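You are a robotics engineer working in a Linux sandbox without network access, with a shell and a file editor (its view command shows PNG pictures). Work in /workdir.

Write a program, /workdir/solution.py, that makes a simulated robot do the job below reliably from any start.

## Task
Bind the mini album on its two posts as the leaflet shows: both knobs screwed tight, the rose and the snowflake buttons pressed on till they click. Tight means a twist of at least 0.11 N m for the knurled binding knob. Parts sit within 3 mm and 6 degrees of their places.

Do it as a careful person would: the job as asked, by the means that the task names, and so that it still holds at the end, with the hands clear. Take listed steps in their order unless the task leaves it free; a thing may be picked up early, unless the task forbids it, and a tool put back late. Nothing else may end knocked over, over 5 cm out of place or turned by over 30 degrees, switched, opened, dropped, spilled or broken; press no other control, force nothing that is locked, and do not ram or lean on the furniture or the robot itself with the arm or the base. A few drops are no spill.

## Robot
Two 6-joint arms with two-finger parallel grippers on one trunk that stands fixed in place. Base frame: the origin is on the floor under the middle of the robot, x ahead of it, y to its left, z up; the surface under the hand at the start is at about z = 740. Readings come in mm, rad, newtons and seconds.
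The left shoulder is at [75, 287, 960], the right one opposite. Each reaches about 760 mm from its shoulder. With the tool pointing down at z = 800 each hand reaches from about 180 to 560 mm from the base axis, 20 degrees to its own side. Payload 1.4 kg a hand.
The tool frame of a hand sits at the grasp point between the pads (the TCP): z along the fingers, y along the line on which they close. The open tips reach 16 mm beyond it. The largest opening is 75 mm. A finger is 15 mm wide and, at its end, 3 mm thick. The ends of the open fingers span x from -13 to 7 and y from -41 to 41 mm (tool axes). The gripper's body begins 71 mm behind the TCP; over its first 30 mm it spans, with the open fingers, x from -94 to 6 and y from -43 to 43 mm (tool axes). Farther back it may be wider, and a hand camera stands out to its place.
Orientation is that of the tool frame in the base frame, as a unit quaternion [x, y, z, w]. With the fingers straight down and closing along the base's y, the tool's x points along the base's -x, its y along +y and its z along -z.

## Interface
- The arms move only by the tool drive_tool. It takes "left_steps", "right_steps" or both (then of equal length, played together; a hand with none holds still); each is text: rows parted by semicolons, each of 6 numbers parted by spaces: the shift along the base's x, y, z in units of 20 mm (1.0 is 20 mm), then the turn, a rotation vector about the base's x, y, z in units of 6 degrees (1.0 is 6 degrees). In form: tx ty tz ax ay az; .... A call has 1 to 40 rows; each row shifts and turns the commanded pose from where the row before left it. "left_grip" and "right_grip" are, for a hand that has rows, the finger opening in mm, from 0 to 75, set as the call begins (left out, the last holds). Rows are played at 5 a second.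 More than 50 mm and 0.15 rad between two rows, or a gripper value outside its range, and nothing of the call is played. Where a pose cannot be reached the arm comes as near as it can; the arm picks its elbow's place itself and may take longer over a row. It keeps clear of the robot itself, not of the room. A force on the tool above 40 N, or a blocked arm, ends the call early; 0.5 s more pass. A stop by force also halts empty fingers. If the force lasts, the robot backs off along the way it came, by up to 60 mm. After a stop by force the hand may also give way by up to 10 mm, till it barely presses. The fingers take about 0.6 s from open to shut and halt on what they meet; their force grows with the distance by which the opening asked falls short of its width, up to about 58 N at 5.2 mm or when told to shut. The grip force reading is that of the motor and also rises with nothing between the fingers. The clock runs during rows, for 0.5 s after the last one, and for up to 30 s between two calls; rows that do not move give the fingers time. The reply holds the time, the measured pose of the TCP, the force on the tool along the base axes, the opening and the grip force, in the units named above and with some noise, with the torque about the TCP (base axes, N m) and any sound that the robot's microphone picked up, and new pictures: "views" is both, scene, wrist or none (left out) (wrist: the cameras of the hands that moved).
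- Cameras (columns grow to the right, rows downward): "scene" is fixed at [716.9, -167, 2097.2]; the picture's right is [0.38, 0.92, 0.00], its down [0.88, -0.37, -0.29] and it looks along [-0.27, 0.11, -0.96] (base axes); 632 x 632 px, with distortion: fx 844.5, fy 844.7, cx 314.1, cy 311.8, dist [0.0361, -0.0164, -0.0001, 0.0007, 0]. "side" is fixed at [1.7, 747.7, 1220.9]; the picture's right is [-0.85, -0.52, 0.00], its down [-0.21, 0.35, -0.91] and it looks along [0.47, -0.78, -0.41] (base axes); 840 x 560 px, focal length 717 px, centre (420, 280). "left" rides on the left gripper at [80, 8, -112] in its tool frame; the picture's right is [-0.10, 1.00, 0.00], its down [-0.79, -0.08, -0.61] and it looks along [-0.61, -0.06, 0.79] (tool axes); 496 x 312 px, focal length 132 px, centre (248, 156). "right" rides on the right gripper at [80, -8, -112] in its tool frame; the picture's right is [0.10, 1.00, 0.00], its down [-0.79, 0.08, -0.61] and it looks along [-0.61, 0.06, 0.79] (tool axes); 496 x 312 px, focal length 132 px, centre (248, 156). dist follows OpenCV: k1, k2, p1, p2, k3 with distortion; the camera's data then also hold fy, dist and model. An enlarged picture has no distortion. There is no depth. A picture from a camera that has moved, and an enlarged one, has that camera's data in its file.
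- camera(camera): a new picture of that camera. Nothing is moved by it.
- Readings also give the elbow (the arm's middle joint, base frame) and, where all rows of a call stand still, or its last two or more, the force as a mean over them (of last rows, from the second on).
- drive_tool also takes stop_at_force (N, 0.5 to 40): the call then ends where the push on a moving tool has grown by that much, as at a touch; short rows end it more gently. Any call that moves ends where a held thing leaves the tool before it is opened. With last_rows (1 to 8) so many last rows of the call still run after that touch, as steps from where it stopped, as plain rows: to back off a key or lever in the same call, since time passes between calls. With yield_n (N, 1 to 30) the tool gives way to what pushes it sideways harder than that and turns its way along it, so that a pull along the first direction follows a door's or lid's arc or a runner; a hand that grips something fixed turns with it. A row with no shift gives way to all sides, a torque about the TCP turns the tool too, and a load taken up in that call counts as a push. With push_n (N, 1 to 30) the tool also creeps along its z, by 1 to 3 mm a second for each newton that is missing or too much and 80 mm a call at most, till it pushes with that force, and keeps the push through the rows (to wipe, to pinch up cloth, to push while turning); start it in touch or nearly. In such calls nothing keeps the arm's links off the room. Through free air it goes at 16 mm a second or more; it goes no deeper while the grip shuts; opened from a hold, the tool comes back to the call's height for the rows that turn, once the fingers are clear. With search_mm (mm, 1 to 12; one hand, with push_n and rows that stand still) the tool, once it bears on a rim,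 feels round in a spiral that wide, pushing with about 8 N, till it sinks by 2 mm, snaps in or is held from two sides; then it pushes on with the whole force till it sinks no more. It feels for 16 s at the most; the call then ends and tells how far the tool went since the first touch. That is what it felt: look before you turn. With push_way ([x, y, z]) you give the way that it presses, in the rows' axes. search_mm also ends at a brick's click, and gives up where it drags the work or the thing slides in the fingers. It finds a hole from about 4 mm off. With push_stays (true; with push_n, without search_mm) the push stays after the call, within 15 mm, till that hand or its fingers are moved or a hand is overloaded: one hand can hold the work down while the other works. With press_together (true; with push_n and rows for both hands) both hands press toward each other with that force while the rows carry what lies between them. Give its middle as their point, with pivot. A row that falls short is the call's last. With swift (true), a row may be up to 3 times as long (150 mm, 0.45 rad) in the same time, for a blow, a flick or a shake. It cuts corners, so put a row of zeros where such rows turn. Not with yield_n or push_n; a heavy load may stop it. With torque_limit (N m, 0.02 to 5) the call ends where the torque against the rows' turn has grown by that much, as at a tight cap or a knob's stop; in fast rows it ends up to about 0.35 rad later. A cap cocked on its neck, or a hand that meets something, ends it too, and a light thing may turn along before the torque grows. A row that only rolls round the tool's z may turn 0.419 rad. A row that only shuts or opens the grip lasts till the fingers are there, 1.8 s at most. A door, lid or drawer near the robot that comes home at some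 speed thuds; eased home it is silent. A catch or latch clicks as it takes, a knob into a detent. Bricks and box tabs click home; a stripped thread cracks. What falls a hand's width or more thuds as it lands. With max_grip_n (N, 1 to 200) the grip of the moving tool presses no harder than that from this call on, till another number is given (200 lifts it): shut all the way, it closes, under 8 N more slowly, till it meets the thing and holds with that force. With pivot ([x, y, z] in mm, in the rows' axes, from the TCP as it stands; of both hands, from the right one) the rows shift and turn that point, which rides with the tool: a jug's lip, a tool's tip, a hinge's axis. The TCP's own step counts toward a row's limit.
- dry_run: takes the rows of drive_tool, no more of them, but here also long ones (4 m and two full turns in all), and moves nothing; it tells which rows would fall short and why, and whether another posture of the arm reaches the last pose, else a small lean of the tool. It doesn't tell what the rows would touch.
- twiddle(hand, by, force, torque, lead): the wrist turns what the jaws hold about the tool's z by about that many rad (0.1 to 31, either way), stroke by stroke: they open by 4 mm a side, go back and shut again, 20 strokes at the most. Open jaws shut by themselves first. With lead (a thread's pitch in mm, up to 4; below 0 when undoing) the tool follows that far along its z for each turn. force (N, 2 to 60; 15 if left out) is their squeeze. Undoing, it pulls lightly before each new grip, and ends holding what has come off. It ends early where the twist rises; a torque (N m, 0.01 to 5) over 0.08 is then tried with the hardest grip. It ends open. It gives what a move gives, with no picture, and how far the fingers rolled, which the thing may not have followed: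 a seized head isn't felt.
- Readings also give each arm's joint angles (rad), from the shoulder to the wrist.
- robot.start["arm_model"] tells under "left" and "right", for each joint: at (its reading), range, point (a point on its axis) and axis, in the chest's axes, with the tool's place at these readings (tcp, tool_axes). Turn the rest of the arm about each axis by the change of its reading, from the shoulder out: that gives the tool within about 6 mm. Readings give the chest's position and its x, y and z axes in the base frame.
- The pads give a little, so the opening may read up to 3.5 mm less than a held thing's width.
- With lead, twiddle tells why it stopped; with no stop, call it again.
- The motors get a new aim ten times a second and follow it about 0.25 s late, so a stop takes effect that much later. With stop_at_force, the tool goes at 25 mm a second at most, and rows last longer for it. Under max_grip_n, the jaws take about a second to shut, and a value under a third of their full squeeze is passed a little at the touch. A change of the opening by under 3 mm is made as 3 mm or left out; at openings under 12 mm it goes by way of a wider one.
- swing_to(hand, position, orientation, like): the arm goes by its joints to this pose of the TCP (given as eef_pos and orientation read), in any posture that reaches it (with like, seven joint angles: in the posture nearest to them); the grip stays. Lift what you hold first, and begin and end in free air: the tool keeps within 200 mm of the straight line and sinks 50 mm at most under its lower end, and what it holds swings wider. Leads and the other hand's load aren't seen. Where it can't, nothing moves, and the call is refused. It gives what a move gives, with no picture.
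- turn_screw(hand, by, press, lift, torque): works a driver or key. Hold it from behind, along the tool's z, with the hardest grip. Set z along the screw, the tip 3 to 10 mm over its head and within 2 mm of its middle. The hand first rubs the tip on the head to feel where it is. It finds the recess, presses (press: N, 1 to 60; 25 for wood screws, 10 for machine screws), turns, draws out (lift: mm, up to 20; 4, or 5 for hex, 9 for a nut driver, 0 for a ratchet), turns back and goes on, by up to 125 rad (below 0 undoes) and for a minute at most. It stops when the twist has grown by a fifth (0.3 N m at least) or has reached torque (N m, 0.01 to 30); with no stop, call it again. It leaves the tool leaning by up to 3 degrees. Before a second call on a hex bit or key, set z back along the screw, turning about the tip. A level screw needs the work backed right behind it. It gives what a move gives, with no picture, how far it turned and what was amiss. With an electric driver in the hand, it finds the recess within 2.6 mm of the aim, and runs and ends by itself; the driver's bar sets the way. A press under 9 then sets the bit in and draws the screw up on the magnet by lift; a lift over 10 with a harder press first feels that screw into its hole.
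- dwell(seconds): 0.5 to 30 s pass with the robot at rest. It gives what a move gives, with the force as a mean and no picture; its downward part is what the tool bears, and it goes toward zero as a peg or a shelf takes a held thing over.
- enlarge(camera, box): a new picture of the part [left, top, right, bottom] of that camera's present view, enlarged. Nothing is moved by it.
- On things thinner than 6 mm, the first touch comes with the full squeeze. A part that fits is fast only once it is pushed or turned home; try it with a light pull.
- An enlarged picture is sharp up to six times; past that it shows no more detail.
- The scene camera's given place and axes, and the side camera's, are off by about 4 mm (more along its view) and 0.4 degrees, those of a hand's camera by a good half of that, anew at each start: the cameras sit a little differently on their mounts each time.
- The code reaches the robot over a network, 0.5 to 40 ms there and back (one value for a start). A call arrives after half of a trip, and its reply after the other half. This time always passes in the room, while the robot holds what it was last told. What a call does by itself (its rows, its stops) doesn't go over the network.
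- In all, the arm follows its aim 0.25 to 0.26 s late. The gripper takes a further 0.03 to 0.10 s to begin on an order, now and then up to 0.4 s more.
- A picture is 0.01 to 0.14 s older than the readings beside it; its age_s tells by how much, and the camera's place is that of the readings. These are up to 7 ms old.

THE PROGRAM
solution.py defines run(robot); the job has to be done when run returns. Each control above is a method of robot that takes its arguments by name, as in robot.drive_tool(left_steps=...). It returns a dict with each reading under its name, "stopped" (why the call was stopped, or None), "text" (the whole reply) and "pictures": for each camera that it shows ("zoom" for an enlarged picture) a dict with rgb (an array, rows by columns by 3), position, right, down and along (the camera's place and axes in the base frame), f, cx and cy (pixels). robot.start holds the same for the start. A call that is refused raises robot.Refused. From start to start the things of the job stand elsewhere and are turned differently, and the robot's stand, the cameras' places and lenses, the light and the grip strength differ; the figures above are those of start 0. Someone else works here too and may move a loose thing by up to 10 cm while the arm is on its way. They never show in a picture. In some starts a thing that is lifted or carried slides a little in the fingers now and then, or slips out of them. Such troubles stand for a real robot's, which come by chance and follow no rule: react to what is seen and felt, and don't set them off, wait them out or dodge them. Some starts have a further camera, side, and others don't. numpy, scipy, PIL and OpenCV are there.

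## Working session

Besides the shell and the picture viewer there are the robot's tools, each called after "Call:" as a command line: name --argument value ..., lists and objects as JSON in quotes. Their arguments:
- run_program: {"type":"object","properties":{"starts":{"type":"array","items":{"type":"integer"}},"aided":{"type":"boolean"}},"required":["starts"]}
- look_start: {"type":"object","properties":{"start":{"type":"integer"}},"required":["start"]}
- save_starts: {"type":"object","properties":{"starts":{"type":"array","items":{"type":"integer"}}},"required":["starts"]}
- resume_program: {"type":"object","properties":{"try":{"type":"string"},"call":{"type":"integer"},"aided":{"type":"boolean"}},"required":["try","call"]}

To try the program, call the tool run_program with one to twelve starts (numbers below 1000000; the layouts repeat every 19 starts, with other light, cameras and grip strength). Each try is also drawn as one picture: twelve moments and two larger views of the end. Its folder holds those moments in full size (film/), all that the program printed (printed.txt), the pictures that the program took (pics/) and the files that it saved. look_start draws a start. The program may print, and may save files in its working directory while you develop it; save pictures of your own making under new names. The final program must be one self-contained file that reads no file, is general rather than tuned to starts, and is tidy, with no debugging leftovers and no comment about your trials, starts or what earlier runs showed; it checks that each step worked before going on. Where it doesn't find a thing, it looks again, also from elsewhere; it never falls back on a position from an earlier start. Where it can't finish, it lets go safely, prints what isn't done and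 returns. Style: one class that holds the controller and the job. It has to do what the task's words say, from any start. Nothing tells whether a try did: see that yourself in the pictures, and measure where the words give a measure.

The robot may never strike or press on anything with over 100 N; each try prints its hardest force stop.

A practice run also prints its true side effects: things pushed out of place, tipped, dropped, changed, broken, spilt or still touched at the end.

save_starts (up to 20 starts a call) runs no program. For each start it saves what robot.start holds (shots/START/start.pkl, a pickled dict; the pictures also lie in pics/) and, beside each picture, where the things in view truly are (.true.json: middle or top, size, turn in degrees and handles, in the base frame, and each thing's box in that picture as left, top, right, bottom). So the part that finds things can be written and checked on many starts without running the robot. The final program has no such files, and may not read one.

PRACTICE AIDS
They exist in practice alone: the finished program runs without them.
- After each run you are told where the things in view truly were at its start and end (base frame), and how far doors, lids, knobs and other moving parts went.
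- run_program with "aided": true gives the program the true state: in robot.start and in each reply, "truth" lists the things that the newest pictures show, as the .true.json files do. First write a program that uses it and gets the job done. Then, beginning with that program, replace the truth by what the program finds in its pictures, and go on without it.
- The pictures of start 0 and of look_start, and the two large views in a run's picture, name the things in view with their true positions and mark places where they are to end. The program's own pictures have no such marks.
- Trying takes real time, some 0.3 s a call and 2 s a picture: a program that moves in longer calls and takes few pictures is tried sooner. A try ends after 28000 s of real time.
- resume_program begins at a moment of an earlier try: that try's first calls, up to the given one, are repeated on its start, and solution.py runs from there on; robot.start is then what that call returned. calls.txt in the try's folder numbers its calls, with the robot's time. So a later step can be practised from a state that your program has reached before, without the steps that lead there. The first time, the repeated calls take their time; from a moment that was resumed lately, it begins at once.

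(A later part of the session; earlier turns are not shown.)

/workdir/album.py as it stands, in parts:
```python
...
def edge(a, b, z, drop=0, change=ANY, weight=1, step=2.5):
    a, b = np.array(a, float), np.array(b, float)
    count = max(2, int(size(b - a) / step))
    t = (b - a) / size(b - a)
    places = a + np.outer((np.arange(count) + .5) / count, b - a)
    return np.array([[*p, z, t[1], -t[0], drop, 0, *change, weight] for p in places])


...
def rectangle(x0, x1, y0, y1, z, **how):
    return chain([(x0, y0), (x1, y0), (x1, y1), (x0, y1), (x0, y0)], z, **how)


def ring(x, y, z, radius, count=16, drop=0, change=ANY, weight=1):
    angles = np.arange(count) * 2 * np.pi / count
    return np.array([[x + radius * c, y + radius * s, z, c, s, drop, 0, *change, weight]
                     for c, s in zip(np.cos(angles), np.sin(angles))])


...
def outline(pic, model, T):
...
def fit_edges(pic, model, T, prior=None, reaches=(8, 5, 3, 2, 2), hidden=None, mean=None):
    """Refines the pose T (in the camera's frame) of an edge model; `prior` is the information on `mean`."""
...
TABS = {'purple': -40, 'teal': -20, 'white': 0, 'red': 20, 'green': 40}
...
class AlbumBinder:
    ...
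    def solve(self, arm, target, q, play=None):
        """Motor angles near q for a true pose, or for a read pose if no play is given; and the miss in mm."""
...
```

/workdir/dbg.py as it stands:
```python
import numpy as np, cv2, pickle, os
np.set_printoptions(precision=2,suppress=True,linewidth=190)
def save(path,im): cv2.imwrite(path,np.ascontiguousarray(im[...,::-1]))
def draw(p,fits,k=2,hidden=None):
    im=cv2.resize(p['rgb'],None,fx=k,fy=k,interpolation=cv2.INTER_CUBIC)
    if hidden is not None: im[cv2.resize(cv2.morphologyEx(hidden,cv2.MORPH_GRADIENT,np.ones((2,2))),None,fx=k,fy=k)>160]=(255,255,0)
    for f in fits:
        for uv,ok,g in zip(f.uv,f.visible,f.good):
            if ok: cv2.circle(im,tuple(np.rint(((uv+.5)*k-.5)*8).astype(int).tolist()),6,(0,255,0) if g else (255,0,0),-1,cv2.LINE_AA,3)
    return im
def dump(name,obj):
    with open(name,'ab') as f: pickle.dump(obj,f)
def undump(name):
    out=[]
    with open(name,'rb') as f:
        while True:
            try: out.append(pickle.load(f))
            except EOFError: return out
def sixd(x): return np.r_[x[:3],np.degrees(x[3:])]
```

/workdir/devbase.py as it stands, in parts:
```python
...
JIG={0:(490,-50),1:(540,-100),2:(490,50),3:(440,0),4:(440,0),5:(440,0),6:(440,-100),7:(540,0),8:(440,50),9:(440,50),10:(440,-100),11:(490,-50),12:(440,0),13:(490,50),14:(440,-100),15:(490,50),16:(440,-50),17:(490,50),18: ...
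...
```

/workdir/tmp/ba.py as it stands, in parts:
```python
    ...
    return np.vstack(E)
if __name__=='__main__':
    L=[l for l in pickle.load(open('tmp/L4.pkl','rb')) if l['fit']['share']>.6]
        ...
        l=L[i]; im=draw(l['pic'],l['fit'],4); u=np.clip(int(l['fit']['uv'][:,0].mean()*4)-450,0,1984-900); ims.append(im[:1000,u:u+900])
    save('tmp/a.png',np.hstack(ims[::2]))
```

Call:
run_program --starts '[0,1,3,6,8,13]' --aided true

```text
start 0: the program ran to its end; ended at 123 s after 80 calls; force stops 0; side effects: none; picture: runs/009_start0/film.png
truly, at the start (base frame, mm): purple album page middle [407.0, 263.0, 755.0], turned -84.0 degrees; spacer strip middle [403.0, -206.0, 754.0], turned -110.0 degrees; teal album page middle [500.0, 128.0, 755.0], turned -89.0 degrees; spacer strip middle [446.0, -223.0, 754.0], turned -113.0 degrees; white album page middle [328.0, 116.0, 755.0], turned -85.0 degrees; spacer strip middle [489.0, -240.0, 754.0], turned -111.0 degrees; red album page middle [493.0, 270.0, 755.0], turned -87.0 degrees; spacer strip middle [532.0, -256.0, 754.0], turned -109.0 degrees; green album page middle [322.0, 256.0, 755.0], turned -83.0 degrees; spacer strip middle [574.0, -273.0, 754.0], turned -112.0 degrees; album front cover middle [417.0, 122.0, 756.0], turned -88.0 degrees; knurled binding knob middle [327.0, -149.0, 747.0], turned -83.0 degrees; knurled binding knob middle [343.0, -311.0, 747.0], turned -51.0 degrees; paper rose middle [405.0, -123.0, 747.0], turned -93.0 degrees; snowflake button middle [616.0, -42.0, 744.0], turned -57.0 degrees; snowflake button middle [399.0, -69.0, 744.0], turned -17.0 degrees
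truly, at the end (base frame, mm): purple album page middle [407.0, 263.0, 755.0], turned -84.0 degrees; spacer strip middle [403.0, -206.0, 754.0], turned -110.0 degrees; teal album page middle [500.0, 128.0, 755.0], turned -89.0 degrees; spacer strip middle [446.0, -223.0, 754.0], turned -113.0 degrees; white album page middle [328.0, 116.0, 755.0], turned -85.0 degrees; spacer strip middle [489.0, -240.0, 754.0], turned -111.0 degrees; red album page middle [493.0, 270.0, 755.0], turned -87.0 degrees; spacer strip middle [532.0, -256.0, 754.0], turned -109.0 degrees; green album page middle [322.0, 256.0, 755.0], turned -83.0 degrees; spacer strip middle [574.0, -273.0, 754.0], turned -112.0 degrees; album front cover middle [417.0, 122.0, 756.0], turned -88.0 degrees; knurled binding knob middle [327.0, -149.0, 747.0], turned -83.0 degrees; knurled binding knob middle [343.0, -311.0, 747.0], turned -51.0 degrees; paper rose middle [405.0, -123.0, 747.0], turned -93.0 degrees; snowflake button middle [616.0, -42.0, 744.0], turned -57.0 degrees; snowflake button middle [399.0, -69.0, 744.0], turned -17.0 degrees
cal t=13.3 err [-0.17 -2.15  2.68  0.34 -0.31 -0.12] F [-3.1  2.8  0.4] w 75.0 0.1 
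jig left 0.92 431 [-3.14 -0.81 -1.04  1.36  2.88 -7.09]
cal t=17.1 err [ 1.77 -3.12  4.76 -0.49 -0.57  0.22] F [1.  1.1 0.8] w 75.0 0.0 
jig left 0.76 354 [-0.66 -1.56  1.64  0.21  0.28 -0.09]
cal t=21.1 err [ 3.87 -5.52 11.09 -0.64 -1.7  -0.09] F [ 1.8 -2.2  0.6] w 75.0 0.1 
jig left 0.93 440 [ 1.28 -1.    0.35 -0.16 -0.14 -0.02]
cal t=24.8 err [-0.01  0.02 -0.28 -0.    0.24 -0.04] F [-2.2  2.9  0. ] w 75.0 0.0 
jig left 0.90 425 [ 0.27 -0.26 -0.38 -0.01  0.49  0.07]
cal t=27.5 err [-0.5  -0.44 -4.22  0.28 -0.15 -0.13] F [ 1.7 -0.7 -0.5] w 75.0 0.2 
jig left 0.94 431 [0.54 0.8  0.48 0.01 0.14 0.11]
white 0.65 0.69 159 [ 4.96  1.86 -3.71  1.01  0.52 -0.07]
white 0.66 0.72 167 [ 8.97 -0.11 -0.66 -0.1  -1.26 -0.06]
cover 0.73 0.94 135 [ 4.35  5.27 -0.59  0.22 -0.44 -0.05]
cover 0.71 0.98 141 [ 6.67  4.63 -0.85  0.12 -0.5   0.03]
teal 0.79 0.72 166 [ 2.37  7.32 -0.33  0.73  0.39  0.04]
teal 0.76 0.76 172 [ 4.17  7.47 -0.04  0.15 -0.46  0.11]
red 0.72 0.82 190 [ 3.87  6.66 -0.57  0.41  7.25  0.41]
red 0.66 0.59 133 [ 9.6   6.68  0.43 -0.09 -0.49  0.51]
purple 0.71 0.77 177 [11.33  6.77  2.73  1.23  6.55  0.73]
purple 0.72 0.68 153 [14.47  5.79  0.15  0.17  2.58  0.59]
green 0.69 0.88 202 [12.92  4.23  2.11 -0.31  5.72  0.36]
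green 0.60 0.70 150 [15.7   6.75  0.58  0.26 -1.8   0.56]
cal t=78.3 err [-0.17 -1.11 -1.92 -0.34  0.25  0.12] F [-2.  -1.6  0.2] w 75.0 0.0 
jig right 0.86 401 [ -4.95 -12.29  -1.34  -0.75   3.55   0.36]
cal t=81.3 err [ 0.02  0.72  1.   -0.05 -0.01 -0.13] F [-2.6 -2.3 -0.7] w 75.0 0.1 
jig right 0.84 339 [-0.34 -0.91  2.39 -0.37 -0.19  0.06]
cal t=85.0 err [ 0.37 -0.33  0.7  -0.19 -0.03  0.04] F [-2.3 -0.4  0.9] w 75.0 0.0 
jig right 0.88 408 [ 0.56 -0.15 -1.26  0.01 -0.03  0.14]
cal t=88.1 err [-0.27 -0.27 -0.44 -0.09  0.16  0.11] F [-1.9 -0.6 -0.8] w 75.0 0.1 
jig right 0.86 387 [ 0.44  0.89  0.5   0.32  0.25 -0.01]
cal t=90.7 err [ 0.94 -0.37 -2.14 -0.11  0.01  0.33] F [ 3.1  1.6 -0.3] w 75.0 0.2 
jig right 0.87 398 [ 0.08 -1.05 -0.37 -0.12  0.06  0.04]
spacer 0.55 0.97 145 [ 3.74  5.99 -0.74 -0.27 -1.35 -0.56]
spacer 0.60 1.00 150 [ 4.62  5.02  0.29 -0.16 -0.8  -0.61]
spacer 0.56 0.99 148 [ 2.59  5.49  0.59 -0.33 -1.53 -0.57]
spacer 0.63 0.99 148 [ 3.7   4.97  0.25 -0.24 -0.91 -0.58]
spacer 0.52 0.98 147 [ 3.43  4.86  0.84 -0.34 -0.68 -0.66]
spacer 0.57 0.97 145 [ 3.3   4.4   0.09 -0.24 -0.45 -0.57]

start 1: the program ran to its end; ended at 130 s after 80 calls; force stops 0; side effects: none; picture: runs/009_start1/film.png
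truly, at the start (base frame, mm): purple album page middle [504.0, 192.0, 755.0], turned -94.0 degrees; spacer strip middle [465.0, -275.0, 754.0], turned -89.0 degrees; teal album page middle [619.0, 47.0, 755.0], turned -93.0 degrees; spacer strip middle [511.0, -275.0, 754.0], turned -92.0 degrees; white album page middle [447.0, 47.0, 755.0], turned -89.0 degrees; spacer strip middle [557.0, -275.0, 754.0], turned -90.0 degrees; red album page middle [590.0, 183.0, 755.0], turned -97.0 degrees; spacer strip middle [603.0, -275.0, 754.0], turned -88.0 degrees; green album page middle [419.0, 201.0, 755.0], turned -93.0 degrees; spacer strip middle [649.0, -275.0, 754.0], turned -91.0 degrees; album front cover middle [536.0, 47.0, 756.0], turned -92.0 degrees; knurled binding knob middle [645.0, -123.0, 747.0], turned 35.0 degrees; knurled binding knob middle [374.0, -291.0, 747.0], turned -24.0 degrees; paper rose middle [354.0, 64.0, 747.0], turned 139.0 degrees; snowflake button middle [455.0, -363.0, 744.0], turned 87.0 degrees; snowflake button middle [417.0, -240.0, 744.0], turned -58.0 degrees
truly, at the end (base frame, mm): purple album page middle [504.0, 192.0, 755.0], turned -94.0 degrees; spacer strip middle [465.0, -275.0, 754.0], turned -89.0 degrees; teal album page middle [619.0, 47.0, 755.0], turned -93.0 degrees; spacer strip middle [511.0, -275.0, 754.0], turned -92.0 degrees; white album page middle [447.0, 47.0, 755.0], turned -89.0 degrees; spacer strip middle [557.0, -275.0, 754.0], turned -90.0 degrees; red album page middle [590.0, 183.0, 755.0], turned -97.0 degrees; spacer strip middle [603.0, -275.0, 754.0], turned -88.0 degrees; green album page middle [419.0, 201.0, 755.0], turned -93.0 degrees; spacer strip middle [649.0, -275.0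, 754.0], turned -91.0 degrees; album front cover middle [536.0, 47.0, 756.0], turned -92.0 degrees; knurled binding knob middle [645.0, -123.0, 747.0], turned 35.0 degrees; knurled binding knob middle [374.0, -291.0, 747.0], turned -24.0 degrees; paper rose middle [354.0, 64.0, 747.0], turned 139.0 degrees; snowflake button middle [455.0, -363.0, 744.0], turned 87.0 degrees; snowflake button middle [417.0, -240.0, 744.0], turned -58.0 degrees
cal t=14.1 err [ 0.05  3.02 -2.66  0.44  0.36  0.11] F [-3.6  2.9 -0.3] w 74.9 0.1 
jig left 0.84 398 [-3.71 -0.96 -1.25 -0.65  3.16  1.36]
cal t=19.1 err [ 2.26 -0.02  1.08 -0.12  0.21 -0.13] F [ 0.4  0.3 -0.4] w 74.9 0.1 
jig left 0.87 361 [-0.93 -0.13  3.83 -0.02 -0.69 -0.21]
cal t=23.6 err [ 1.43  1.86 -0.53  0.24 -0.16  0.16] F [-7.1  4.1 -0.1] w 74.9 0.1 
jig left 0.89 421 [-0.62 -1.2  -1.16 -0.2   0.07 -0.1 ]
cal t=27.8 err [ 1.13 -0.35  1.19 -0.07 -0.31  0.06] F [-5.2  5.8  0.3] w 74.9 0.1 
jig left 0.76 330 [-0.35  0.27  0.55  0.06  0.18  0.17]
cal t=31.1 err [ 0.64 -0.84  0.11 -0.09  0.13 -0.1 ] F [-2.4  1.2 -0.6] w 74.9 0.0 
jig left 0.87 406 [ 0.94  2.38  0.33  0.16 -0.21  0.27]
white 0.70 0.65 151 [3.13 4.79 0.18 0.72 0.65 0.11]
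white 0.64 0.57 132 [ 4.19  3.74  1.03  0.54 -0.26  0.21]
cover 0.67 0.92 133 [ 2.77  5.36  0.63 -0.17 -0.93  0.08]
cover 0.63 0.88 126 [ 3.47  3.96  1.01  0.06  0.01 -0.06]
teal 0.79 0.71 165 [ 3.01  5.55 -0.44  0.33 -0.06  0.1 ]
teal 0.77 0.65 149 [ 2.83  6.53  0.47  0.   -0.22  0.08]
red 0.70 0.84 194 [ 1.53  6.5   1.78  0.27  7.08 -0.02]
red 0.67 0.72 167 [ 3.48  5.52  0.99 -0.42  4.7  -0.16]
purple 0.59 0.78 171 [11.84  4.41  6.47  0.82  4.78  0.13]
purple 0.68 0.62 142 [ 1.15  5.47 -1.38  0.16 -1.16 -0.17]
green 0.61 0.63 146 [-1.67  4.93 -3.51  0.22 -0.49 -0.14]
green 0.68 0.58 133 [ 2.54  4.29 -1.19 -0.89 -0.73 -0.29]
cal t=84.0 err [-2.03 -1.52 -2.1  -0.35  0.66 -0.32] F [-2.8 -0.6 -0.8] w 74.9 0.0 
jig right 0.82 373 [-3.52  2.06 -0.55  0.47 -0.1   3.81]
cal t=87.0 err [-0.41  0.97  1.46  0.02 -0.03  0.08] F [-3.2 -1.9  0. ] w 74.9 0.1 
jig right 0.83 339 [-0.61 -0.93 -0.14 -0.11  0.3   0.06]
cal t=90.7 err [-0.01 -2.48 -0.28 -0.34  0.19 -0.14] F [-3.7 -0.7 -0.9] w 74.9 0.0 
jig right 0.80 369 [-1.72 -1.18  0.09 -0.05 -0.2   0.02]
cal t=93.7 err [-2.28  0.36 -1.08  0.06  0.18  0.17] F [-4.4 -1.   0.3] w 74.9 0.0 
jig right 0.89 398 [ 0.88 -0.05 -0.53  0.33  0.43 -0.  ]
cal t=96.2 err [-0.83 -1.07 -5.59 -0.13  0.67 -0.1 ] F [4.  1.5 0.7] w 74.9 0.1 
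jig right 0.84 390 [ 1.01 -0.13  0.76 -0.09  0.04 -0.16]
spacer 0.58 0.98 147 [ 2.32  3.79 -3.67 -0.56 -0.93 -0.02]
spacer 0.69 0.95 142 [ 3.41  3.86  1.58 -0.5  -0.88 -0.11]
spacer 0.67 0.95 142 [ 3.27  4.49 -1.01  0.08 -0.45 -0.15]
spacer 0.71 0.90 135 [ 3.5   4.41  1.1   0.07 -1.78 -0.16]
spacer 0.67 0.93 140 [ 3.14  3.9   0.14 -0.51  1.13 -0.21]
spacer 0.74 0.87 131 [ 3.38  3.64  1.03 -0.51 -0.44 -0.19]

start 3: the program ran to its end; ended at 126 s after 84 calls; force stops 0; side effects: none; picture: runs/009_start3/film.png
truly, at the start (base frame, mm): purple album page middle [402.0, 284.0, 755.0], turned -85.0 degrees; spacer strip middle [309.0, -213.0, 754.0], turned -79.0 degrees; teal album page middle [505.0, 152.0, 755.0], turned -93.0 degrees; spacer strip middle [354.0, -204.0, 754.0], turned -82.0 degrees; white album page middle [333.0, 150.0, 755.0], turned -89.0 degrees; spacer strip middle [400.0, -196.0, 754.0], turned -80.0 degrees; red album page middle [488.0, 288.0, 755.0], turned -88.0 degrees; spacer strip middle [445.0, -188.0, 754.0], turned -78.0 degrees; green album page middle [316.0, 280.0, 755.0], turned -84.0 degrees; spacer strip middle [490.0, -179.0, 754.0], turned -81.0 degrees; album front cover middle [422.0, 151.0, 756.0], turned -92.0 degrees; knurled binding knob middle [549.0, -297.0, 747.0], turned 147.0 degrees; knurled binding knob middle [263.0, -90.0, 747.0], turned 63.0 degrees; paper rose middle [317.0, 59.0, 747.0], turned 142.0 degrees; snowflake button middle [550.0, -91.0, 744.0], turned -45.0 degrees; snowflake button middle [310.0, -81.0, 744.0], turned 43.0 degrees
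truly, at the end (base frame, mm): purple album page middle [402.0, 284.0, 755.0], turned -85.0 degrees; spacer strip middle [309.0, -213.0, 754.0], turned -79.0 degrees; teal album page middle [505.0, 152.0, 755.0], turned -93.0 degrees; spacer strip middle [354.0, -204.0, 754.0], turned -82.0 degrees; white album page middle [333.0, 150.0, 755.0], turned -89.0 degrees; spacer strip middle [400.0, -196.0, 754.0], turned -80.0 degrees; red album page middle [488.0, 288.0, 755.0], turned -88.0 degrees; spacer strip middle [445.0, -188.0, 754.0], turned -78.0 degrees; green album page middle [316.0, 280.0, 755.0], turned -84.0 degrees; spacer strip middle [490.0, -179.0, 754.0], turned -81.0 degrees; album front cover middle [422.0, 151.0, 756.0], turned -92.0 degrees; knurled binding knob middle [549.0, -297.0, 747.0], turned 147.0 degrees; knurled binding knob middle [263.0, -90.0, 747.0], turned 63.0 degrees; paper rose middle [317.0, 59.0, 747.0], turned 142.0 degrees; snowflake button middle [550.0, -91.0, 744.0], turned -45.0 degrees; snowflake button middle [310.0, -81.0, 744.0], turned 43.0 degrees
cal t=12.7 err [-1.56 -3.07 -2.58 -0.05  0.24 -0.07] F [-3.1  1.7 -0.2] w 75.1 0.1 
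jig left 0.86 364 [  3.09 -36.52   6.06  -3.51  -5.63  -3.58]
cal t=15.7 err [ 1.12 -1.44 -0.43 -0.16  0.05  0.3 ] F [-2.7  2.3  0.1] w 75.1 0.0 
jig left 0.87 357 [ 1.19  1.55 -1.19  0.34  0.93 -0.14]
cal t=19.5 err [ 0.09 -2.93 -0.57  0.07 -0.33  0.14] F [-3.1  0.7 -0.5] w 75.1 0.1 
jig left 0.83 388 [-0.77  0.48  0.37 -0.05 -0.85  0.17]
cal t=22.5 err [-0.32 -0.81  0.72 -0.01  0.    0.11] F [-4.9  4.   0.6] w 75.1 0.1 
jig left 0.85 389 [ 0.1  -0.44 -0.94 -0.44  0.34 -0.07]
cal t=25.1 err [-0.14 -1.48 -2.5  -0.13  0.01 -0.11] F [ 1.8 -2.4  0.5] w 75.1 0.1 
jig left 0.85 392 [ 5.13 -1.02  3.43  0.06 -0.4   0.18]
white 0.69 0.65 150 [ 3.1   6.29 -0.61  1.07  0.7   0.54]
white 0.64 0.59 137 [5.04 4.6  1.24 0.36 1.64 0.58]
cover 0.67 0.90 130 [ 3.85  5.27 -0.1  -0.05 -1.03  0.42]
cover 0.62 0.98 141 [ 4.57  5.03  0.89  0.12 -1.34  0.32]
teal 0.75 0.66 152 [2.68 5.65 0.21 0.76 0.09 0.36]
teal 0.74 0.66 152 [ 4.01  3.49  0.37 -0.42  4.19  0.21]
red 0.67 0.78 180 [ 3.42  7.15  1.71  1.06  7.32 -0.24]
red 0.58 0.56 130 [ 7.07  0.89 -1.86 -1.77 -1.91 -0.13]
purple 0.69 0.82 188 [ 5.71  6.3   1.78  1.62  6.34 -0.21]
purple 0.66 0.57 130 [ 9.13  0.73 -1.44 -0.91 -0.84 -1.05]
green 0.60 0.76 175 [ 7.54  6.61 -0.18  0.81  5.92 -0.38]
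green 0.63 0.70 161 [11.96  6.56  2.27  0.58  2.38 -0.54]
jig left 0.46 78 [ 4.05 -3.14 -2.33 -4.82 -0.96 -2.17]
cal t=81.0 err [-1.56  0.11 -1.74 -0.03  0.36  0.41] F [-2.1 -1.6 -0.8] w 75.1 0.1 
jig right 0.92 410 [-5.17  5.02  2.48  3.67  1.4  -1.51]
cal t=84.0 err [ 1.34 -1.26 -0.8   0.08 -0.01 -0.03] F [-1.9 -2.1 -0.2] w 75.1 0.1 
jig right 0.94 384 [-0.17 -2.06 -0.17 -0.18 -0.03  0.02]
cal t=87.7 err [ 0.72 -2.86 -1.17 -0.39  0.15 -0.18] F [-2.9 -0.5  1.6] w 75.1 0.1 
jig right 0.89 414 [-0.5   0.37 -1.27 -0.05 -0.1   0.08]
cal t=90.7 err [0.66 0.61 1.2  0.15 0.3  0.31] F [-2.9 -2.8  0.6] w 75.1 0.0 
jig right 0.94 424 [ 0.02  1.17 -0.17  0.26  0.17  0.02]
cal t=93.3 err [ 1.95 -1.1  -3.54  0.18  0.25 -0.01] F [1.7 1.6 0.4] w 75.1 0.1 
jig right 0.89 416 [ 2.71  0.55  1.9   0.09 -0.08 -0.21]
spacer 0.57 0.91 137 [ 5.13  5.23 -1.33 -0.6  -0.37  0.49]
spacer 0.61 0.95 142 [ 6.96  4.12  1.93 -0.54 -0.21  0.45]
spacer 0.67 1.00 150 [ 5.07  3.95  0.49 -0.44 -0.07  0.34]
spacer 0.68 0.99 148 [ 5.28  3.97  0.86 -0.38 -0.5   0.42]
spacer 0.64 0.99 148 [ 4.13  2.99  0.29 -0.35 -0.54  0.41]
spacer 0.68 1.00 150 [ 4.05  2.96  0.93 -0.18 -0.23  0.49]

start 6: the program ran to its end; ended at 125 s after 84 calls; force stops 0; side effects: none; picture: runs/009_start6/film.png
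truly, at the start (base frame, mm): purple album page middle [394.0, 191.0, 755.0], turned -90.0 degrees; spacer strip middle [365.0, -275.0, 754.0], turned -89.0 degrees; teal album page middle [485.0, 47.0, 755.0], turned -98.0 degrees; spacer strip middle [411.0, -275.0, 754.0], turned -92.0 degrees; white album page middle [314.0, 62.0, 755.0], turned -94.0 degrees; spacer strip middle [457.0, -275.0, 754.0], turned -90.0 degrees; red album page middle [480.0, 189.0, 755.0], turned -93.0 degrees; spacer strip middle [503.0, -275.0, 754.0], turned -88.0 degrees; green album page middle [308.0, 194.0, 755.0], turned -89.0 degrees; spacer strip middle [549.0, -275.0, 754.0], turned -91.0 degrees; album front cover middle [403.0, 54.0, 756.0], turned -97.0 degrees; knurled binding knob middle [572.0, -362.0, 747.0], turned 71.0 degrees; knurled binding knob middle [517.0, -174.0, 747.0], turned 95.0 degrees; paper rose middle [267.0, -302.0, 747.0], turned 18.0 degrees; snowflake button middle [244.0, -221.0, 744.0], turned -42.0 degrees; snowflake button middle [513.0, -376.0, 744.0], turned -93.0 degrees
truly, at the end (base frame, mm): purple album page middle [394.0, 191.0, 755.0], turned -90.0 degrees; spacer strip middle [365.0, -275.0, 754.0], turned -89.0 degrees; teal album page middle [485.0, 47.0, 755.0], turned -98.0 degrees; spacer strip middle [411.0, -275.0, 754.0], turned -92.0 degrees; white album page middle [314.0, 62.0, 755.0], turned -94.0 degrees; spacer strip middle [457.0, -275.0, 754.0], turned -90.0 degrees; red album page middle [480.0, 189.0, 755.0], turned -93.0 degrees; spacer strip middle [503.0, -275.0, 754.0], turned -88.0 degrees; green album page middle [308.0, 194.0, 755.0], turned -89.0 degrees; spacer strip middle [549.0, -275.0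, 754.0], turned -91.0 degrees; album front cover middle [403.0, 54.0, 756.0], turned -97.0 degrees; knurled binding knob middle [572.0, -362.0, 747.0], turned 71.0 degrees; knurled binding knob middle [517.0, -174.0, 747.0], turned 95.0 degrees; paper rose middle [267.0, -302.0, 747.0], turned 18.0 degrees; snowflake button middle [244.0, -221.0, 744.0], turned -42.0 degrees; snowflake button middle [513.0, -376.0, 744.0], turned -93.0 degrees
cal t=13.2 err [-1.09 -2.27  2.27  0.1  -0.35 -0.35] F [-2.3  2.5 -0.1] w 75.1 0.0 
jig left 0.86 393 [-5.7  -5.75  2.99 -1.23  1.65  0.68]
cal t=16.6 err [-0.31 -1.67  0.44 -0.41  0.06  0.04] F [-2.7  3.7 -0.1] w 75.1 0.0 
jig left 0.86 372 [ 0.4   0.79  2.1   0.28 -0.07 -0.27]
cal t=20.2 err [ 0.67  0.51  1.06  0.1  -0.28  0.38] F [-2.4  1.1 -0.2] w 75.1 0.0 
jig left 0.90 419 [ 0.19  0.24 -1.43 -0.05 -0.05  0.15]
cal t=23.4 err [ 0.18 -1.35 -1.37 -0.16  0.16 -0.07] F [-2.6  4.  -0.5] w 75.1 0.0 
jig left 0.85 403 [-0.17  0.15 -0.05 -0.22  0.41 -0.03]
cal t=26.0 err [ 1.28 -0.89 -3.87 -0.08  0.03 -0.19] F [ 4.2 -3.3  1.1] w 75.1 0.0 
jig left 0.88 403 [ 1.4  -0.73  1.12 -0.12  0.01  0.08]
white 0.74 0.67 155 [ 3.03  4.85  1.2   0.53  1.5  -0.09]
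white 0.67 0.71 163 [ 4.09  4.99  0.86  0.05 -0.99 -0.13]
cover 0.74 0.94 135 [ 2.91  5.12  0.08  0.17 -0.47 -0.28]
cover 0.73 0.99 142 [ 3.94  5.53  0.37  0.07 -0.69 -0.18]
teal 0.79 0.87 201 [ 2.86  5.17  0.91 -0.17  6.94 -0.17]
teal 0.81 0.55 127 [ 4.27  5.55  0.78  0.2   1.95 -0.13]
red 0.75 0.83 191 [5.16 5.51 0.59 0.69 6.82 0.27]
red 0.71 0.60 139 [ 8.51  3.98  0.78  0.01 -0.82  0.28]
purple 0.74 0.81 186 [8.68 5.84 1.43 1.08 6.31 0.47]
purple 0.74 0.70 161 [11.41  4.82  1.01 -0.32  2.67  0.37]
green 0.63 0.86 197 [10.93  4.08  0.88 -0.53  6.14  0.14]
green 0.64 0.61 140 [14.7   3.05 -1.28 -0.26 -1.1   0.21]
jig left 0.73 135 [ 0.63 -0.4  -0.03  0.17 -0.03 -0.16]
cal t=81.0 err [ 0.54  1.6  -4.05  0.13 -0.17 -0.02] F [-2.2 -1.   1.2] w 75.1 0.0 
jig right 0.87 388 [-1.7   1.65  0.23  0.67 -0.52 -0.93]
cal t=84.0 err [ 1.36  1.28  0.4   0.25 -0.18 -0.01] F [-1.3 -0.6  0.6] w 75.1 0.0 
jig right 0.83 344 [ 0.29 -1.23 -0.08 -0.13  0.03  0.17]
cal t=87.6 err [ 1.69 -0.7   0.4  -0.25  0.09 -0.25] F [-2.5 -0.5  0.3] w 75.1 0.0 
jig right 0.86 404 [-1.88 -1.14 -1.06 -0.2   0.32  0.25]
cal t=90.6 err [ 0.38  0.27 -0.26 -0.1  -0.07  0.27] F [-2.8 -1.  -0.1] w 75.1 0.2 
jig right 0.87 389 [ 0.25  0.58  0.24  0.38  0.38 -0.03]
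cal t=93.2 err [-0.88 -0.5  -1.61 -0.22  0.08 -0.13] F [1.9 1.5 1. ] w 75.1 0.1 
jig right 0.84 390 [ 1.75 -0.04  0.64 -0.03 -0.03 -0.12]
spacer 0.65 0.99 149 [ 5.13  2.57 -1.48 -0.72 -0.47 -0.  ]
spacer 0.69 0.99 149 [ 6.48  1.47  1.37 -0.63 -0.72 -0.03]
spacer 0.68 1.00 150 [ 4.38  2.87 -0.24 -0.25 -0.13 -0.06]
spacer 0.72 0.99 149 [ 4.78  2.56  0.62 -0.22 -0.21 -0.06]
spacer 0.64 0.99 149 [ 2.18  2.28  0.17 -0.2  -0.48 -0.05]
spacer 0.69 0.99 149 [ 2.28  2.28  0.8  -0.24 -0.47 -0.02]

start 8: the program ran to its end; ended at 126 s after 84 calls; force stops 0; side effects: none; picture: runs/009_start8/film.png
truly, at the start (base frame, mm): purple album page middle [427.0, 346.0, 755.0], turned -91.0 degrees; spacer strip middle [289.0, -100.0, 754.0], turned -95.0 degrees; teal album page middle [483.0, 199.0, 755.0], turned -93.0 degrees; spacer strip middle [335.0, -105.0, 754.0], turned -98.0 degrees; white album page middle [311.0, 200.0, 755.0], turned -89.0 degrees; spacer strip middle [381.0, -110.0, 754.0], turned -96.0 degrees; red album page middle [513.0, 342.0, 755.0], turned -94.0 degrees; spacer strip middle [427.0, -114.0, 754.0], turned -94.0 degrees; green album page middle [341.0, 350.0, 755.0], turned -90.0 degrees; spacer strip middle [472.0, -119.0, 754.0], turned -97.0 degrees; album front cover middle [400.0, 199.0, 756.0], turned -92.0 degrees; knurled binding knob middle [566.0, -229.0, 747.0], turned -152.0 degrees; knurled binding knob middle [674.0, -172.0, 747.0], turned -158.0 degrees; paper rose middle [326.0, 4.0, 747.0], turned -54.0 degrees; snowflake button middle [328.0, -233.0, 744.0], turned -159.0 degrees; snowflake button middle [244.0, -224.0, 744.0], turned 105.0 degrees
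truly, at the end (base frame, mm): purple album page middle [427.0, 346.0, 755.0], turned -91.0 degrees; spacer strip middle [289.0, -100.0, 754.0], turned -95.0 degrees; teal album page middle [483.0, 199.0, 755.0], turned -93.0 degrees; spacer strip middle [335.0, -105.0, 754.0], turned -98.0 degrees; white album page middle [311.0, 200.0, 755.0], turned -89.0 degrees; spacer strip middle [381.0, -110.0, 754.0], turned -96.0 degrees; red album page middle [513.0, 342.0, 755.0], turned -94.0 degrees; spacer strip middle [427.0, -114.0, 754.0], turned -94.0 degrees; green album page middle [341.0, 350.0, 755.0], turned -90.0 degrees; spacer strip middle [472.0, -119.0, 754.0], turned -97.0 degrees; album front cover middle [400.0, 199.0, 756.0], turned -92.0 degrees; knurled binding knob middle [566.0, -229.0, 747.0], turned -152.0 degrees; knurled binding knob middle [674.0, -172.0, 747.0], turned -158.0 degrees; paper rose middle [326.0, 4.0, 747.0], turned -54.0 degrees; snowflake button middle [328.0, -233.0, 744.0], turned -159.0 degrees; snowflake button middle [244.0, -224.0, 744.0], turned 105.0 degrees
cal t=12.5 err [-1.11 -2.74 -3.92  0.08  0.16 -0.03] F [-2.9  2.   0.3] w 75.0 0.0 
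jig left 0.86 379 [-1.81 -8.1   2.93  0.12 -0.76  1.92]
cal t=15.6 err [ 0.76 -1.08 -0.2   0.   -0.23  0.04] F [-2.4  1.8  0. ] w 75.0 0.0 
jig left 0.86 353 [-0.62  0.51  1.01  0.05  0.09 -0.1 ]
cal t=19.3 err [ 0.64 -0.07 -0.65  0.1   0.09  0.03] F [-2.6  0.1  1. ] w 75.0 0.1 
jig left 0.91 420 [ 0.1   0.44 -1.52  0.14  0.09 -0.17]
cal t=22.2 err [ 1.64  0.03  0.43 -0.13  0.07  0.36] F [-2.   2.8  0.1] w 75.0 0.1 
jig left 0.83 383 [ 0.49 -1.11  0.25 -0.48  0.35  0.03]
cal t=24.9 err [ 1.25 -0.23 -2.82 -0.02 -0.21 -0.08] F [ 2.6 -0.9  0. ] w 75.0 0.0 
jig left 0.87 402 [ 1.46 -0.59  1.98 -0.11 -0.03  0.07]
white 0.75 0.68 157 [ 4.06  4.74  2.52  0.34  5.72 -0.44]
white 0.63 0.62 144 [ 6.78  3.71  1.39  0.08  3.23 -0.57]
cover 0.70 0.93 134 [ 4.51  4.14  0.38  0.61 -1.25 -0.47]
cover 0.63 0.81 116 [ 6.76  3.23  1.67  0.21  1.35 -0.48]
teal 0.73 0.84 194 [ 1.79  4.26 -0.07  0.04  6.83 -0.47]
teal 0.76 0.67 154 [ 4.98  2.72  0.52 -0.27  2.59 -0.57]
red 0.73 0.83 192 [2.6  5.94 1.07 0.91 6.33 0.11]
red 0.72 0.59 136 [ 3.66  4.91  0.86  0.68 -0.83  0.14]
purple 0.77 0.80 185 [6.03 5.69 1.61 1.59 5.74 0.41]
purple 0.76 0.64 147 [6.39 3.38 0.91 0.45 2.73 0.26]
green 0.65 0.79 181 [8.95 5.5  0.08 0.99 5.2  0.24]
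green 0.65 0.59 136 [10.34  5.93  0.18 -0.18 -1.89  0.09]
jig left 0.77 139 [ 1.02 -1.13  1.71 -0.17 -0.63 -0.24]
cal t=81.6 err [ 0.45  0.85 -5.22 -0.65  0.26  0.09] F [-3.4 -2.1 -0.2] w 75.0 0.0 
jig right 0.85 392 [-7.16 -6.94 -2.01 -0.39  3.04  1.65]
cal t=84.6 err [-0.19  0.52 -1.89  0.01 -0.04  0.22] F [-2.6 -2.9  0.3] w 75.0 0.0 
jig right 0.86 344 [ 0.59 -0.77  1.3  -0.32 -0.16  0.26]
cal t=88.3 err [ 4.06  1.46  0.14  0.07 -0.85 -0.15] F [-1.2  0.1 -0.5] w 75.0 0.0 
jig right 0.87 407 [-0.92 -1.36 -0.88  0.1  -0.4  -0.05]
cal t=91.3 err [ 0.86  0.84  2.24  0.41 -0.44 -0.12] F [-1.2 -2.5  0.2] w 75.0 0.0 
jig right 0.89 411 [ 0.23 -0.04  0.59  0.31  0.38  0.04]
cal t=93.9 err [ 0.65  0.09 -4.81 -0.03  0.37 -0.04] F [ 2.6  1.6 -0.3] w 75.0 0.2 
jig right 0.87 406 [ 2.79  1.55  1.47  0.1  -0.25 -0.21]
spacer 0.61 0.94 141 [ 4.98  7.56 -1.63 -0.08 -0.31 -0.1 ]
spacer 0.68 0.98 147 [ 6.07  8.59  0.27 -0.1  -0.9  -0.07]
spacer 0.64 1.00 150 [ 4.1   6.69  0.05 -0.28 -1.09 -0.02]
spacer 0.67 1.00 150 [ 5.46  7.26  0.68 -0.01 -1.29 -0.07]
spacer 0.61 1.00 150 [ 3.69  4.46  0.13 -0.39 -0.36  0.  ]
spacer 0.62 0.99 148 [ 4.93  4.63  0.77 -0.26 -0.61 -0.05]

start 13: the program ran to its end; ended at 126 s after 84 calls; force stops 0; side effects: none; picture: runs/009_start13/film.png
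truly, at the start (base frame, mm): purple album page middle [454.0, 347.0, 755.0], turned -85.0 degrees; spacer strip middle [415.0, -125.0, 754.0], turned -89.0 degrees; teal album page middle [564.0, 221.0, 755.0], turned -88.0 degrees; spacer strip middle [461.0, -125.0, 754.0], turned -92.0 degrees; white album page middle [393.0, 206.0, 755.0], turned -84.0 degrees; spacer strip middle [507.0, -125.0, 754.0], turned -90.0 degrees; red album page middle [540.0, 353.0, 755.0], turned -88.0 degrees; spacer strip middle [553.0, -125.0, 754.0], turned -88.0 degrees; green album page middle [368.0, 342.0, 755.0], turned -84.0 degrees; spacer strip middle [599.0, -125.0, 754.0], turned -91.0 degrees; album front cover middle [482.0, 214.0, 756.0], turned -87.0 degrees; knurled binding knob middle [379.0, 4.0, 747.0], turned -52.0 degrees; knurled binding knob middle [458.0, -241.0, 747.0], turned -46.0 degrees; paper rose middle [578.0, 1.0, 747.0], turned 176.0 degrees; snowflake button middle [311.0, -195.0, 744.0], turned 122.0 degrees; snowflake button middle [352.0, -133.0, 744.0], turned -171.0 degrees
truly, at the end (base frame, mm): purple album page middle [454.0, 347.0, 755.0], turned -85.0 degrees; spacer strip middle [415.0, -125.0, 754.0], turned -89.0 degrees; teal album page middle [564.0, 221.0, 755.0], turned -88.0 degrees; spacer strip middle [461.0, -125.0, 754.0], turned -92.0 degrees; white album page middle [393.0, 206.0, 755.0], turned -84.0 degrees; spacer strip middle [507.0, -125.0, 754.0], turned -90.0 degrees; red album page middle [540.0, 353.0, 755.0], turned -88.0 degrees; spacer strip middle [553.0, -125.0, 754.0], turned -88.0 degrees; green album page middle [368.0, 342.0, 755.0], turned -84.0 degrees; spacer strip middle [599.0, -125.0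, 754.0], turned -91.0 degrees; album front cover middle [482.0, 214.0, 756.0], turned -87.0 degrees; knurled binding knob middle [379.0, 4.0, 747.0], turned -52.0 degrees; knurled binding knob middle [458.0, -241.0, 747.0], turned -46.0 degrees; paper rose middle [578.0, 1.0, 747.0], turned 176.0 degrees; snowflake button middle [311.0, -195.0, 744.0], turned 122.0 degrees; snowflake button middle [352.0, -133.0, 744.0], turned -171.0 degrees
t=12.6 err [-1.94 -0.88 -1.96  0.34  0.58 -0.16] F [-0.6  0.7 -0.1] w 74.9 0.2 
jig left 0.88 396 [ -8.99 -10.93   4.77  -1.55   0.43   0.03]
cal t=15.6 err [-0.14 -0.02  0.02  0.    0.16  0.13] F [-1.9  1.2  0.8] w 74.9 0.1 
jig left 0.86 346 [-0.27 -1.3   0.2   0.06  0.39 -0.08]
cal t=19.2 err [-0.04  0.3   1.19  0.26 -0.14  0.26] F [-6.3  1.5 -0.2] w 74.9 0.2 
jig left 0.88 411 [ 0.51  2.09 -0.46  0.22 -0.14 -0.1 ]
cal t=22.2 err [-0.78  0.5   0.38  0.03 -0.07  0.11] F [-3.   3.  -0.8] w 74.9 0.1 
jig left 0.86 388 [ 0.43  0.2   0.29 -0.44  0.53 -0.01]
cal t=24.8 err [-0.11  0.32 -2.96  0.22  0.61 -0.01] F [ 2.6 -1.7 -0.2] w 74.9 0.1 
jig left 0.89 417 [ 2.12 -1.75  1.18 -0.2  -0.24  0.13]
white 0.70 0.72 167 [ 4.04  5.05 -0.88  0.53  5.48 -0.08]
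white 0.67 0.77 177 [ 6.95  1.57 -0.93 -0.24 -0.94 -0.28]
cover 0.68 0.94 135 [ 4.38  5.17  0.29  0.83 -0.53 -0.02]
cover 0.68 0.97 139 [ 4.69  5.67  1.42  0.55 -1.08 -0.11]
teal 0.74 0.85 196 [ 4.78  5.21 -0.38 -0.07  6.63 -0.02]
teal 0.76 0.69 159 [ 5.12  6.35  0.6   0.4  -0.53 -0.1 ]
red 0.68 0.81 187 [ 5.98  5.59 -0.84  1.11  6.24  0.48]
red 0.66 0.59 137 [ 8.47  3.76  0.66  0.04 -0.2   0.55]
purple 0.70 0.83 191 [9.31 6.6  1.39 1.12 6.17 0.8 ]
purple 0.72 0.61 140 [10.67  4.58  0.01 -0.07 -0.71  0.51]
green 0.61 0.82 189 [10.67  7.07  1.61 -0.45  6.24  0.47]
green 0.61 0.64 144 [12.2   6.46  0.99 -0.02  2.25  0.6 ]
jig left 0.77 134 [ 0.65 -2.05  1.16 -0.16  0.06 -0.21]
cal t=80.5 err [-1.29  1.29 -2.08 -0.53  0.06  0.28] F [-1.2 -0.7 -0.3] w 74.9 0.0 
jig right 0.89 392 [-4.    1.12  2.9   1.73  0.76 -2.49]
cal t=83.5 err [-0.2   0.5  -0.4  -0.16 -0.11 -0.14] F [-2.6 -3.8 -0.4] w 74.9 0.0 
jig right 0.90 375 [ 0.93 -1.51  0.67 -0.04 -0.36  0.15]
cal t=87.1 err [ 0.03  0.05 -1.11 -0.13 -0.01  0.14] F [-5.9 -3.2 -0.3] w 74.9 0.1 
jig right 0.89 412 [-0.88  0.35 -1.78  0.05 -0.01 -0.02]
cal t=90.5 err [-0.3   1.17  0.77  0.18 -0.09 -0.17] F [ 0.6 -0.1  0.3] w 74.9 0.0 
jig right 0.88 410 [ 0.32  1.64  0.77  0.45  0.26 -0.04]
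cal t=93.0 err [-0.05  0.04 -5.05 -0.2   0.05 -0.02] F [1.9 2.4 0.6] w 74.9 0.1 
jig right 0.86 400 [ 2.07  0.26  1.68  0.09 -0.04 -0.07]
spacer 0.63 1.00 150 [ 4.01  4.71 -0.41 -0.36 -0.74 -0.02]
spacer 0.63 0.99 148 [ 4.66  4.63  1.41 -0.25 -0.45 -0.03]
spacer 0.72 1.00 150 [ 3.23  4.36 -0.43 -0.17 -0.86  0.01]
spacer 0.67 0.99 149 [ 4.63  4.76  1.17 -0.01 -2.1  -0.  ]
spacer 0.69 0.94 141 [ 3.26  3.99  0.39 -0.49  1.93 -0.15]
spacer 0.73 0.99 148 [ 3.42  4.3   0.24 -0.25 -0.44  0.03]
```

```bash
cd /workdir
cat > tmp/ba2.py <<'E'
import sys; sys.path.insert(0,'.')
from album import *; from dbg import *; import glob
def logs(pat): return [dict(l,run=f.split('/')[1]) for f in sorted(glob.glob(f'runs/{pat}/log.pkl')) for l in undump(f)]
def ba(L,model,d,keys,its=6,prior=1,wide=2):
    d=dict(d)
    for it in range(its):
        A=np.eye(len(keys))/prior**2; b=np.zeros(len(keys))
        for l in L:
            M=model(d,l); f=fit_edges(l['pic'],M,l['T'],hidden=l['hidden'],reaches=(3,2) if it>=wide else (8,),prior=l.get('prior'),mean=l.get('mean')); l['T']=f.T; l['f']=f
            K=[]
            for k in keys:
                M2=model({**d,k:d[k]+1e-3},l)
                if len(M2)!=len(M): M2=2*M-model({**d,k:d[k]-1e-3},l)
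                K.append(((outline(l['pic'],M2,f.T)[1]-outline(l['pic'],M,f.T)[1])*f.n).sum(1)/1e-3)
            K=np.array(K).T; J=f.J; sc=3 if it<wide else 1 if it<its-2 else .5
            w=f.visible*M[:,10]*(np.abs(f.r)<2.5*max(sc,1))/(1+(f.r/sc)**2)
            Q=K-J@np.linalg.solve((J.T*w)@J+(l['prior'] if 'prior' in l else 1e-6*np.eye(6)),(J.T*w)@K)
            A+=(Q.T*w)@Q; b+=(Q.T*w)@f.r
        x=np.linalg.solve(A,b)
        for k,v in zip(keys,x): d[k]+=v
    print({k:round(float(d[k]),2) for k in keys},'share %.3f'%(np.mean([l['f'].share for l in L])))
    return d
def page(d,l,pad=True):
    kind=l['tag']; hx,hy,t=d['hx'],d['hy'],d['t']
    rows=[ring(d['ox'],y,t,d['r']) for y in (d['oy'],-d['oy'])]
    rim=rectangle(-hx,hx,-hy,hy,t,cut=4,drop=t,step=2.47)
    if kind=='cover': return np.vstack(rows+[rim])
    y=TABS[kind]/40*d['ty']; rim=rim[(rim[:,0]>-24)|(np.abs(rim[:,1]-TABS[kind])>12)]
    rows+=[rim,edge((d['tx'],y+7),(d['tx'],y-7),t,drop=t,step=2)]
    if pad: rows.append(rectangle(d['p0'],d['p1'],-d['py'],d['py'],d['pz'],drop=d['pz']-t,weight=.5,change=(-.33,-.33,-.33)))
    return np.vstack(rows)
def spacer(d,l): return np.vstack([rectangle(-d['hx'],d['hx'],-d['hy'],d['hy'],d['t'],cut=2,drop=d['t'],step=2.03)]+[ring(0,y,d['t'],d['r']) for y in(d['oy'],-d['oy'])])
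if __name__=='__main__':
    A=logs('009_*')
    for l in A:
        if l['fits']: l['T']=l['fits'][0].T
    d=dict(hx=25,hy=55,t=2,ox=17,oy=36,r=2.9,tx=-32,ty=40,p0=-21,p1=5,py=45,pz=6)
    ba([l for l in A if l['tag']=='cover'],page,d,['hx','hy','t','ox','r'],wide=0)
    ba([l for l in A if l['tag']=='spacer'],spacer,dict(d,hx=8,t=4),['hx','hy','t','r'],wide=0)
    P=[l for l in A if l['tag'] in TABS and l['tag']!='white']
    for l in P:
        l['T']=fit_edges(l['pic'],page(d,l,False),l['T'],hidden=l['hidden']).T
    d=ba(P,lambda d,l:page(d,l,False),d,['hx','hy','t','ox','r','tx'],wide=0,its=4)
    for l in P: l['mean']=l['T']; l['prior']=l['f'].info*5
    d=ba(P,page,d,['p0','p1','py','pz'],wide=3)
    for l in P: del l['mean'],l['prior']
    d=ba(P,page,d,['hx','hy','t','ox','r','tx','p0','p1','py','pz'],wide=0)
    save('tmp/a.png',np.vstack([np.hstack([draw(l['pic'],[l['f']]) for l in P[i:i+2]]) for i in(0,12)]))
E
python tmp/ba2.py
```

```text
{'hx': 24.97, 'hy': 54.89, 't': 2.54, 'ox': 16.97, 'r': 2.89} share 0.929
{'hx': 7.94, 'hy': 54.85, 't': 4.03, 'r': 2.78} share 0.980
{'hx': 25.11, 'hy': 54.73, 't': 2.51, 'ox': 17.06, 'r': 2.84, 'tx': -32.1} share 0.927
{'p0': -21.01, 'p1': 4.96, 'py': 44.07, 'pz': 6.96} share 0.919
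{'hx': 25.08, 'hy': 54.82, 't': 2.08, 'ox': 17.03, 'r': 2.82, 'tx': -32.08, 'p0': -20.97, 'p1': 4.96, 'py': 44.15, 'pz': 6.54} share 0.924
```

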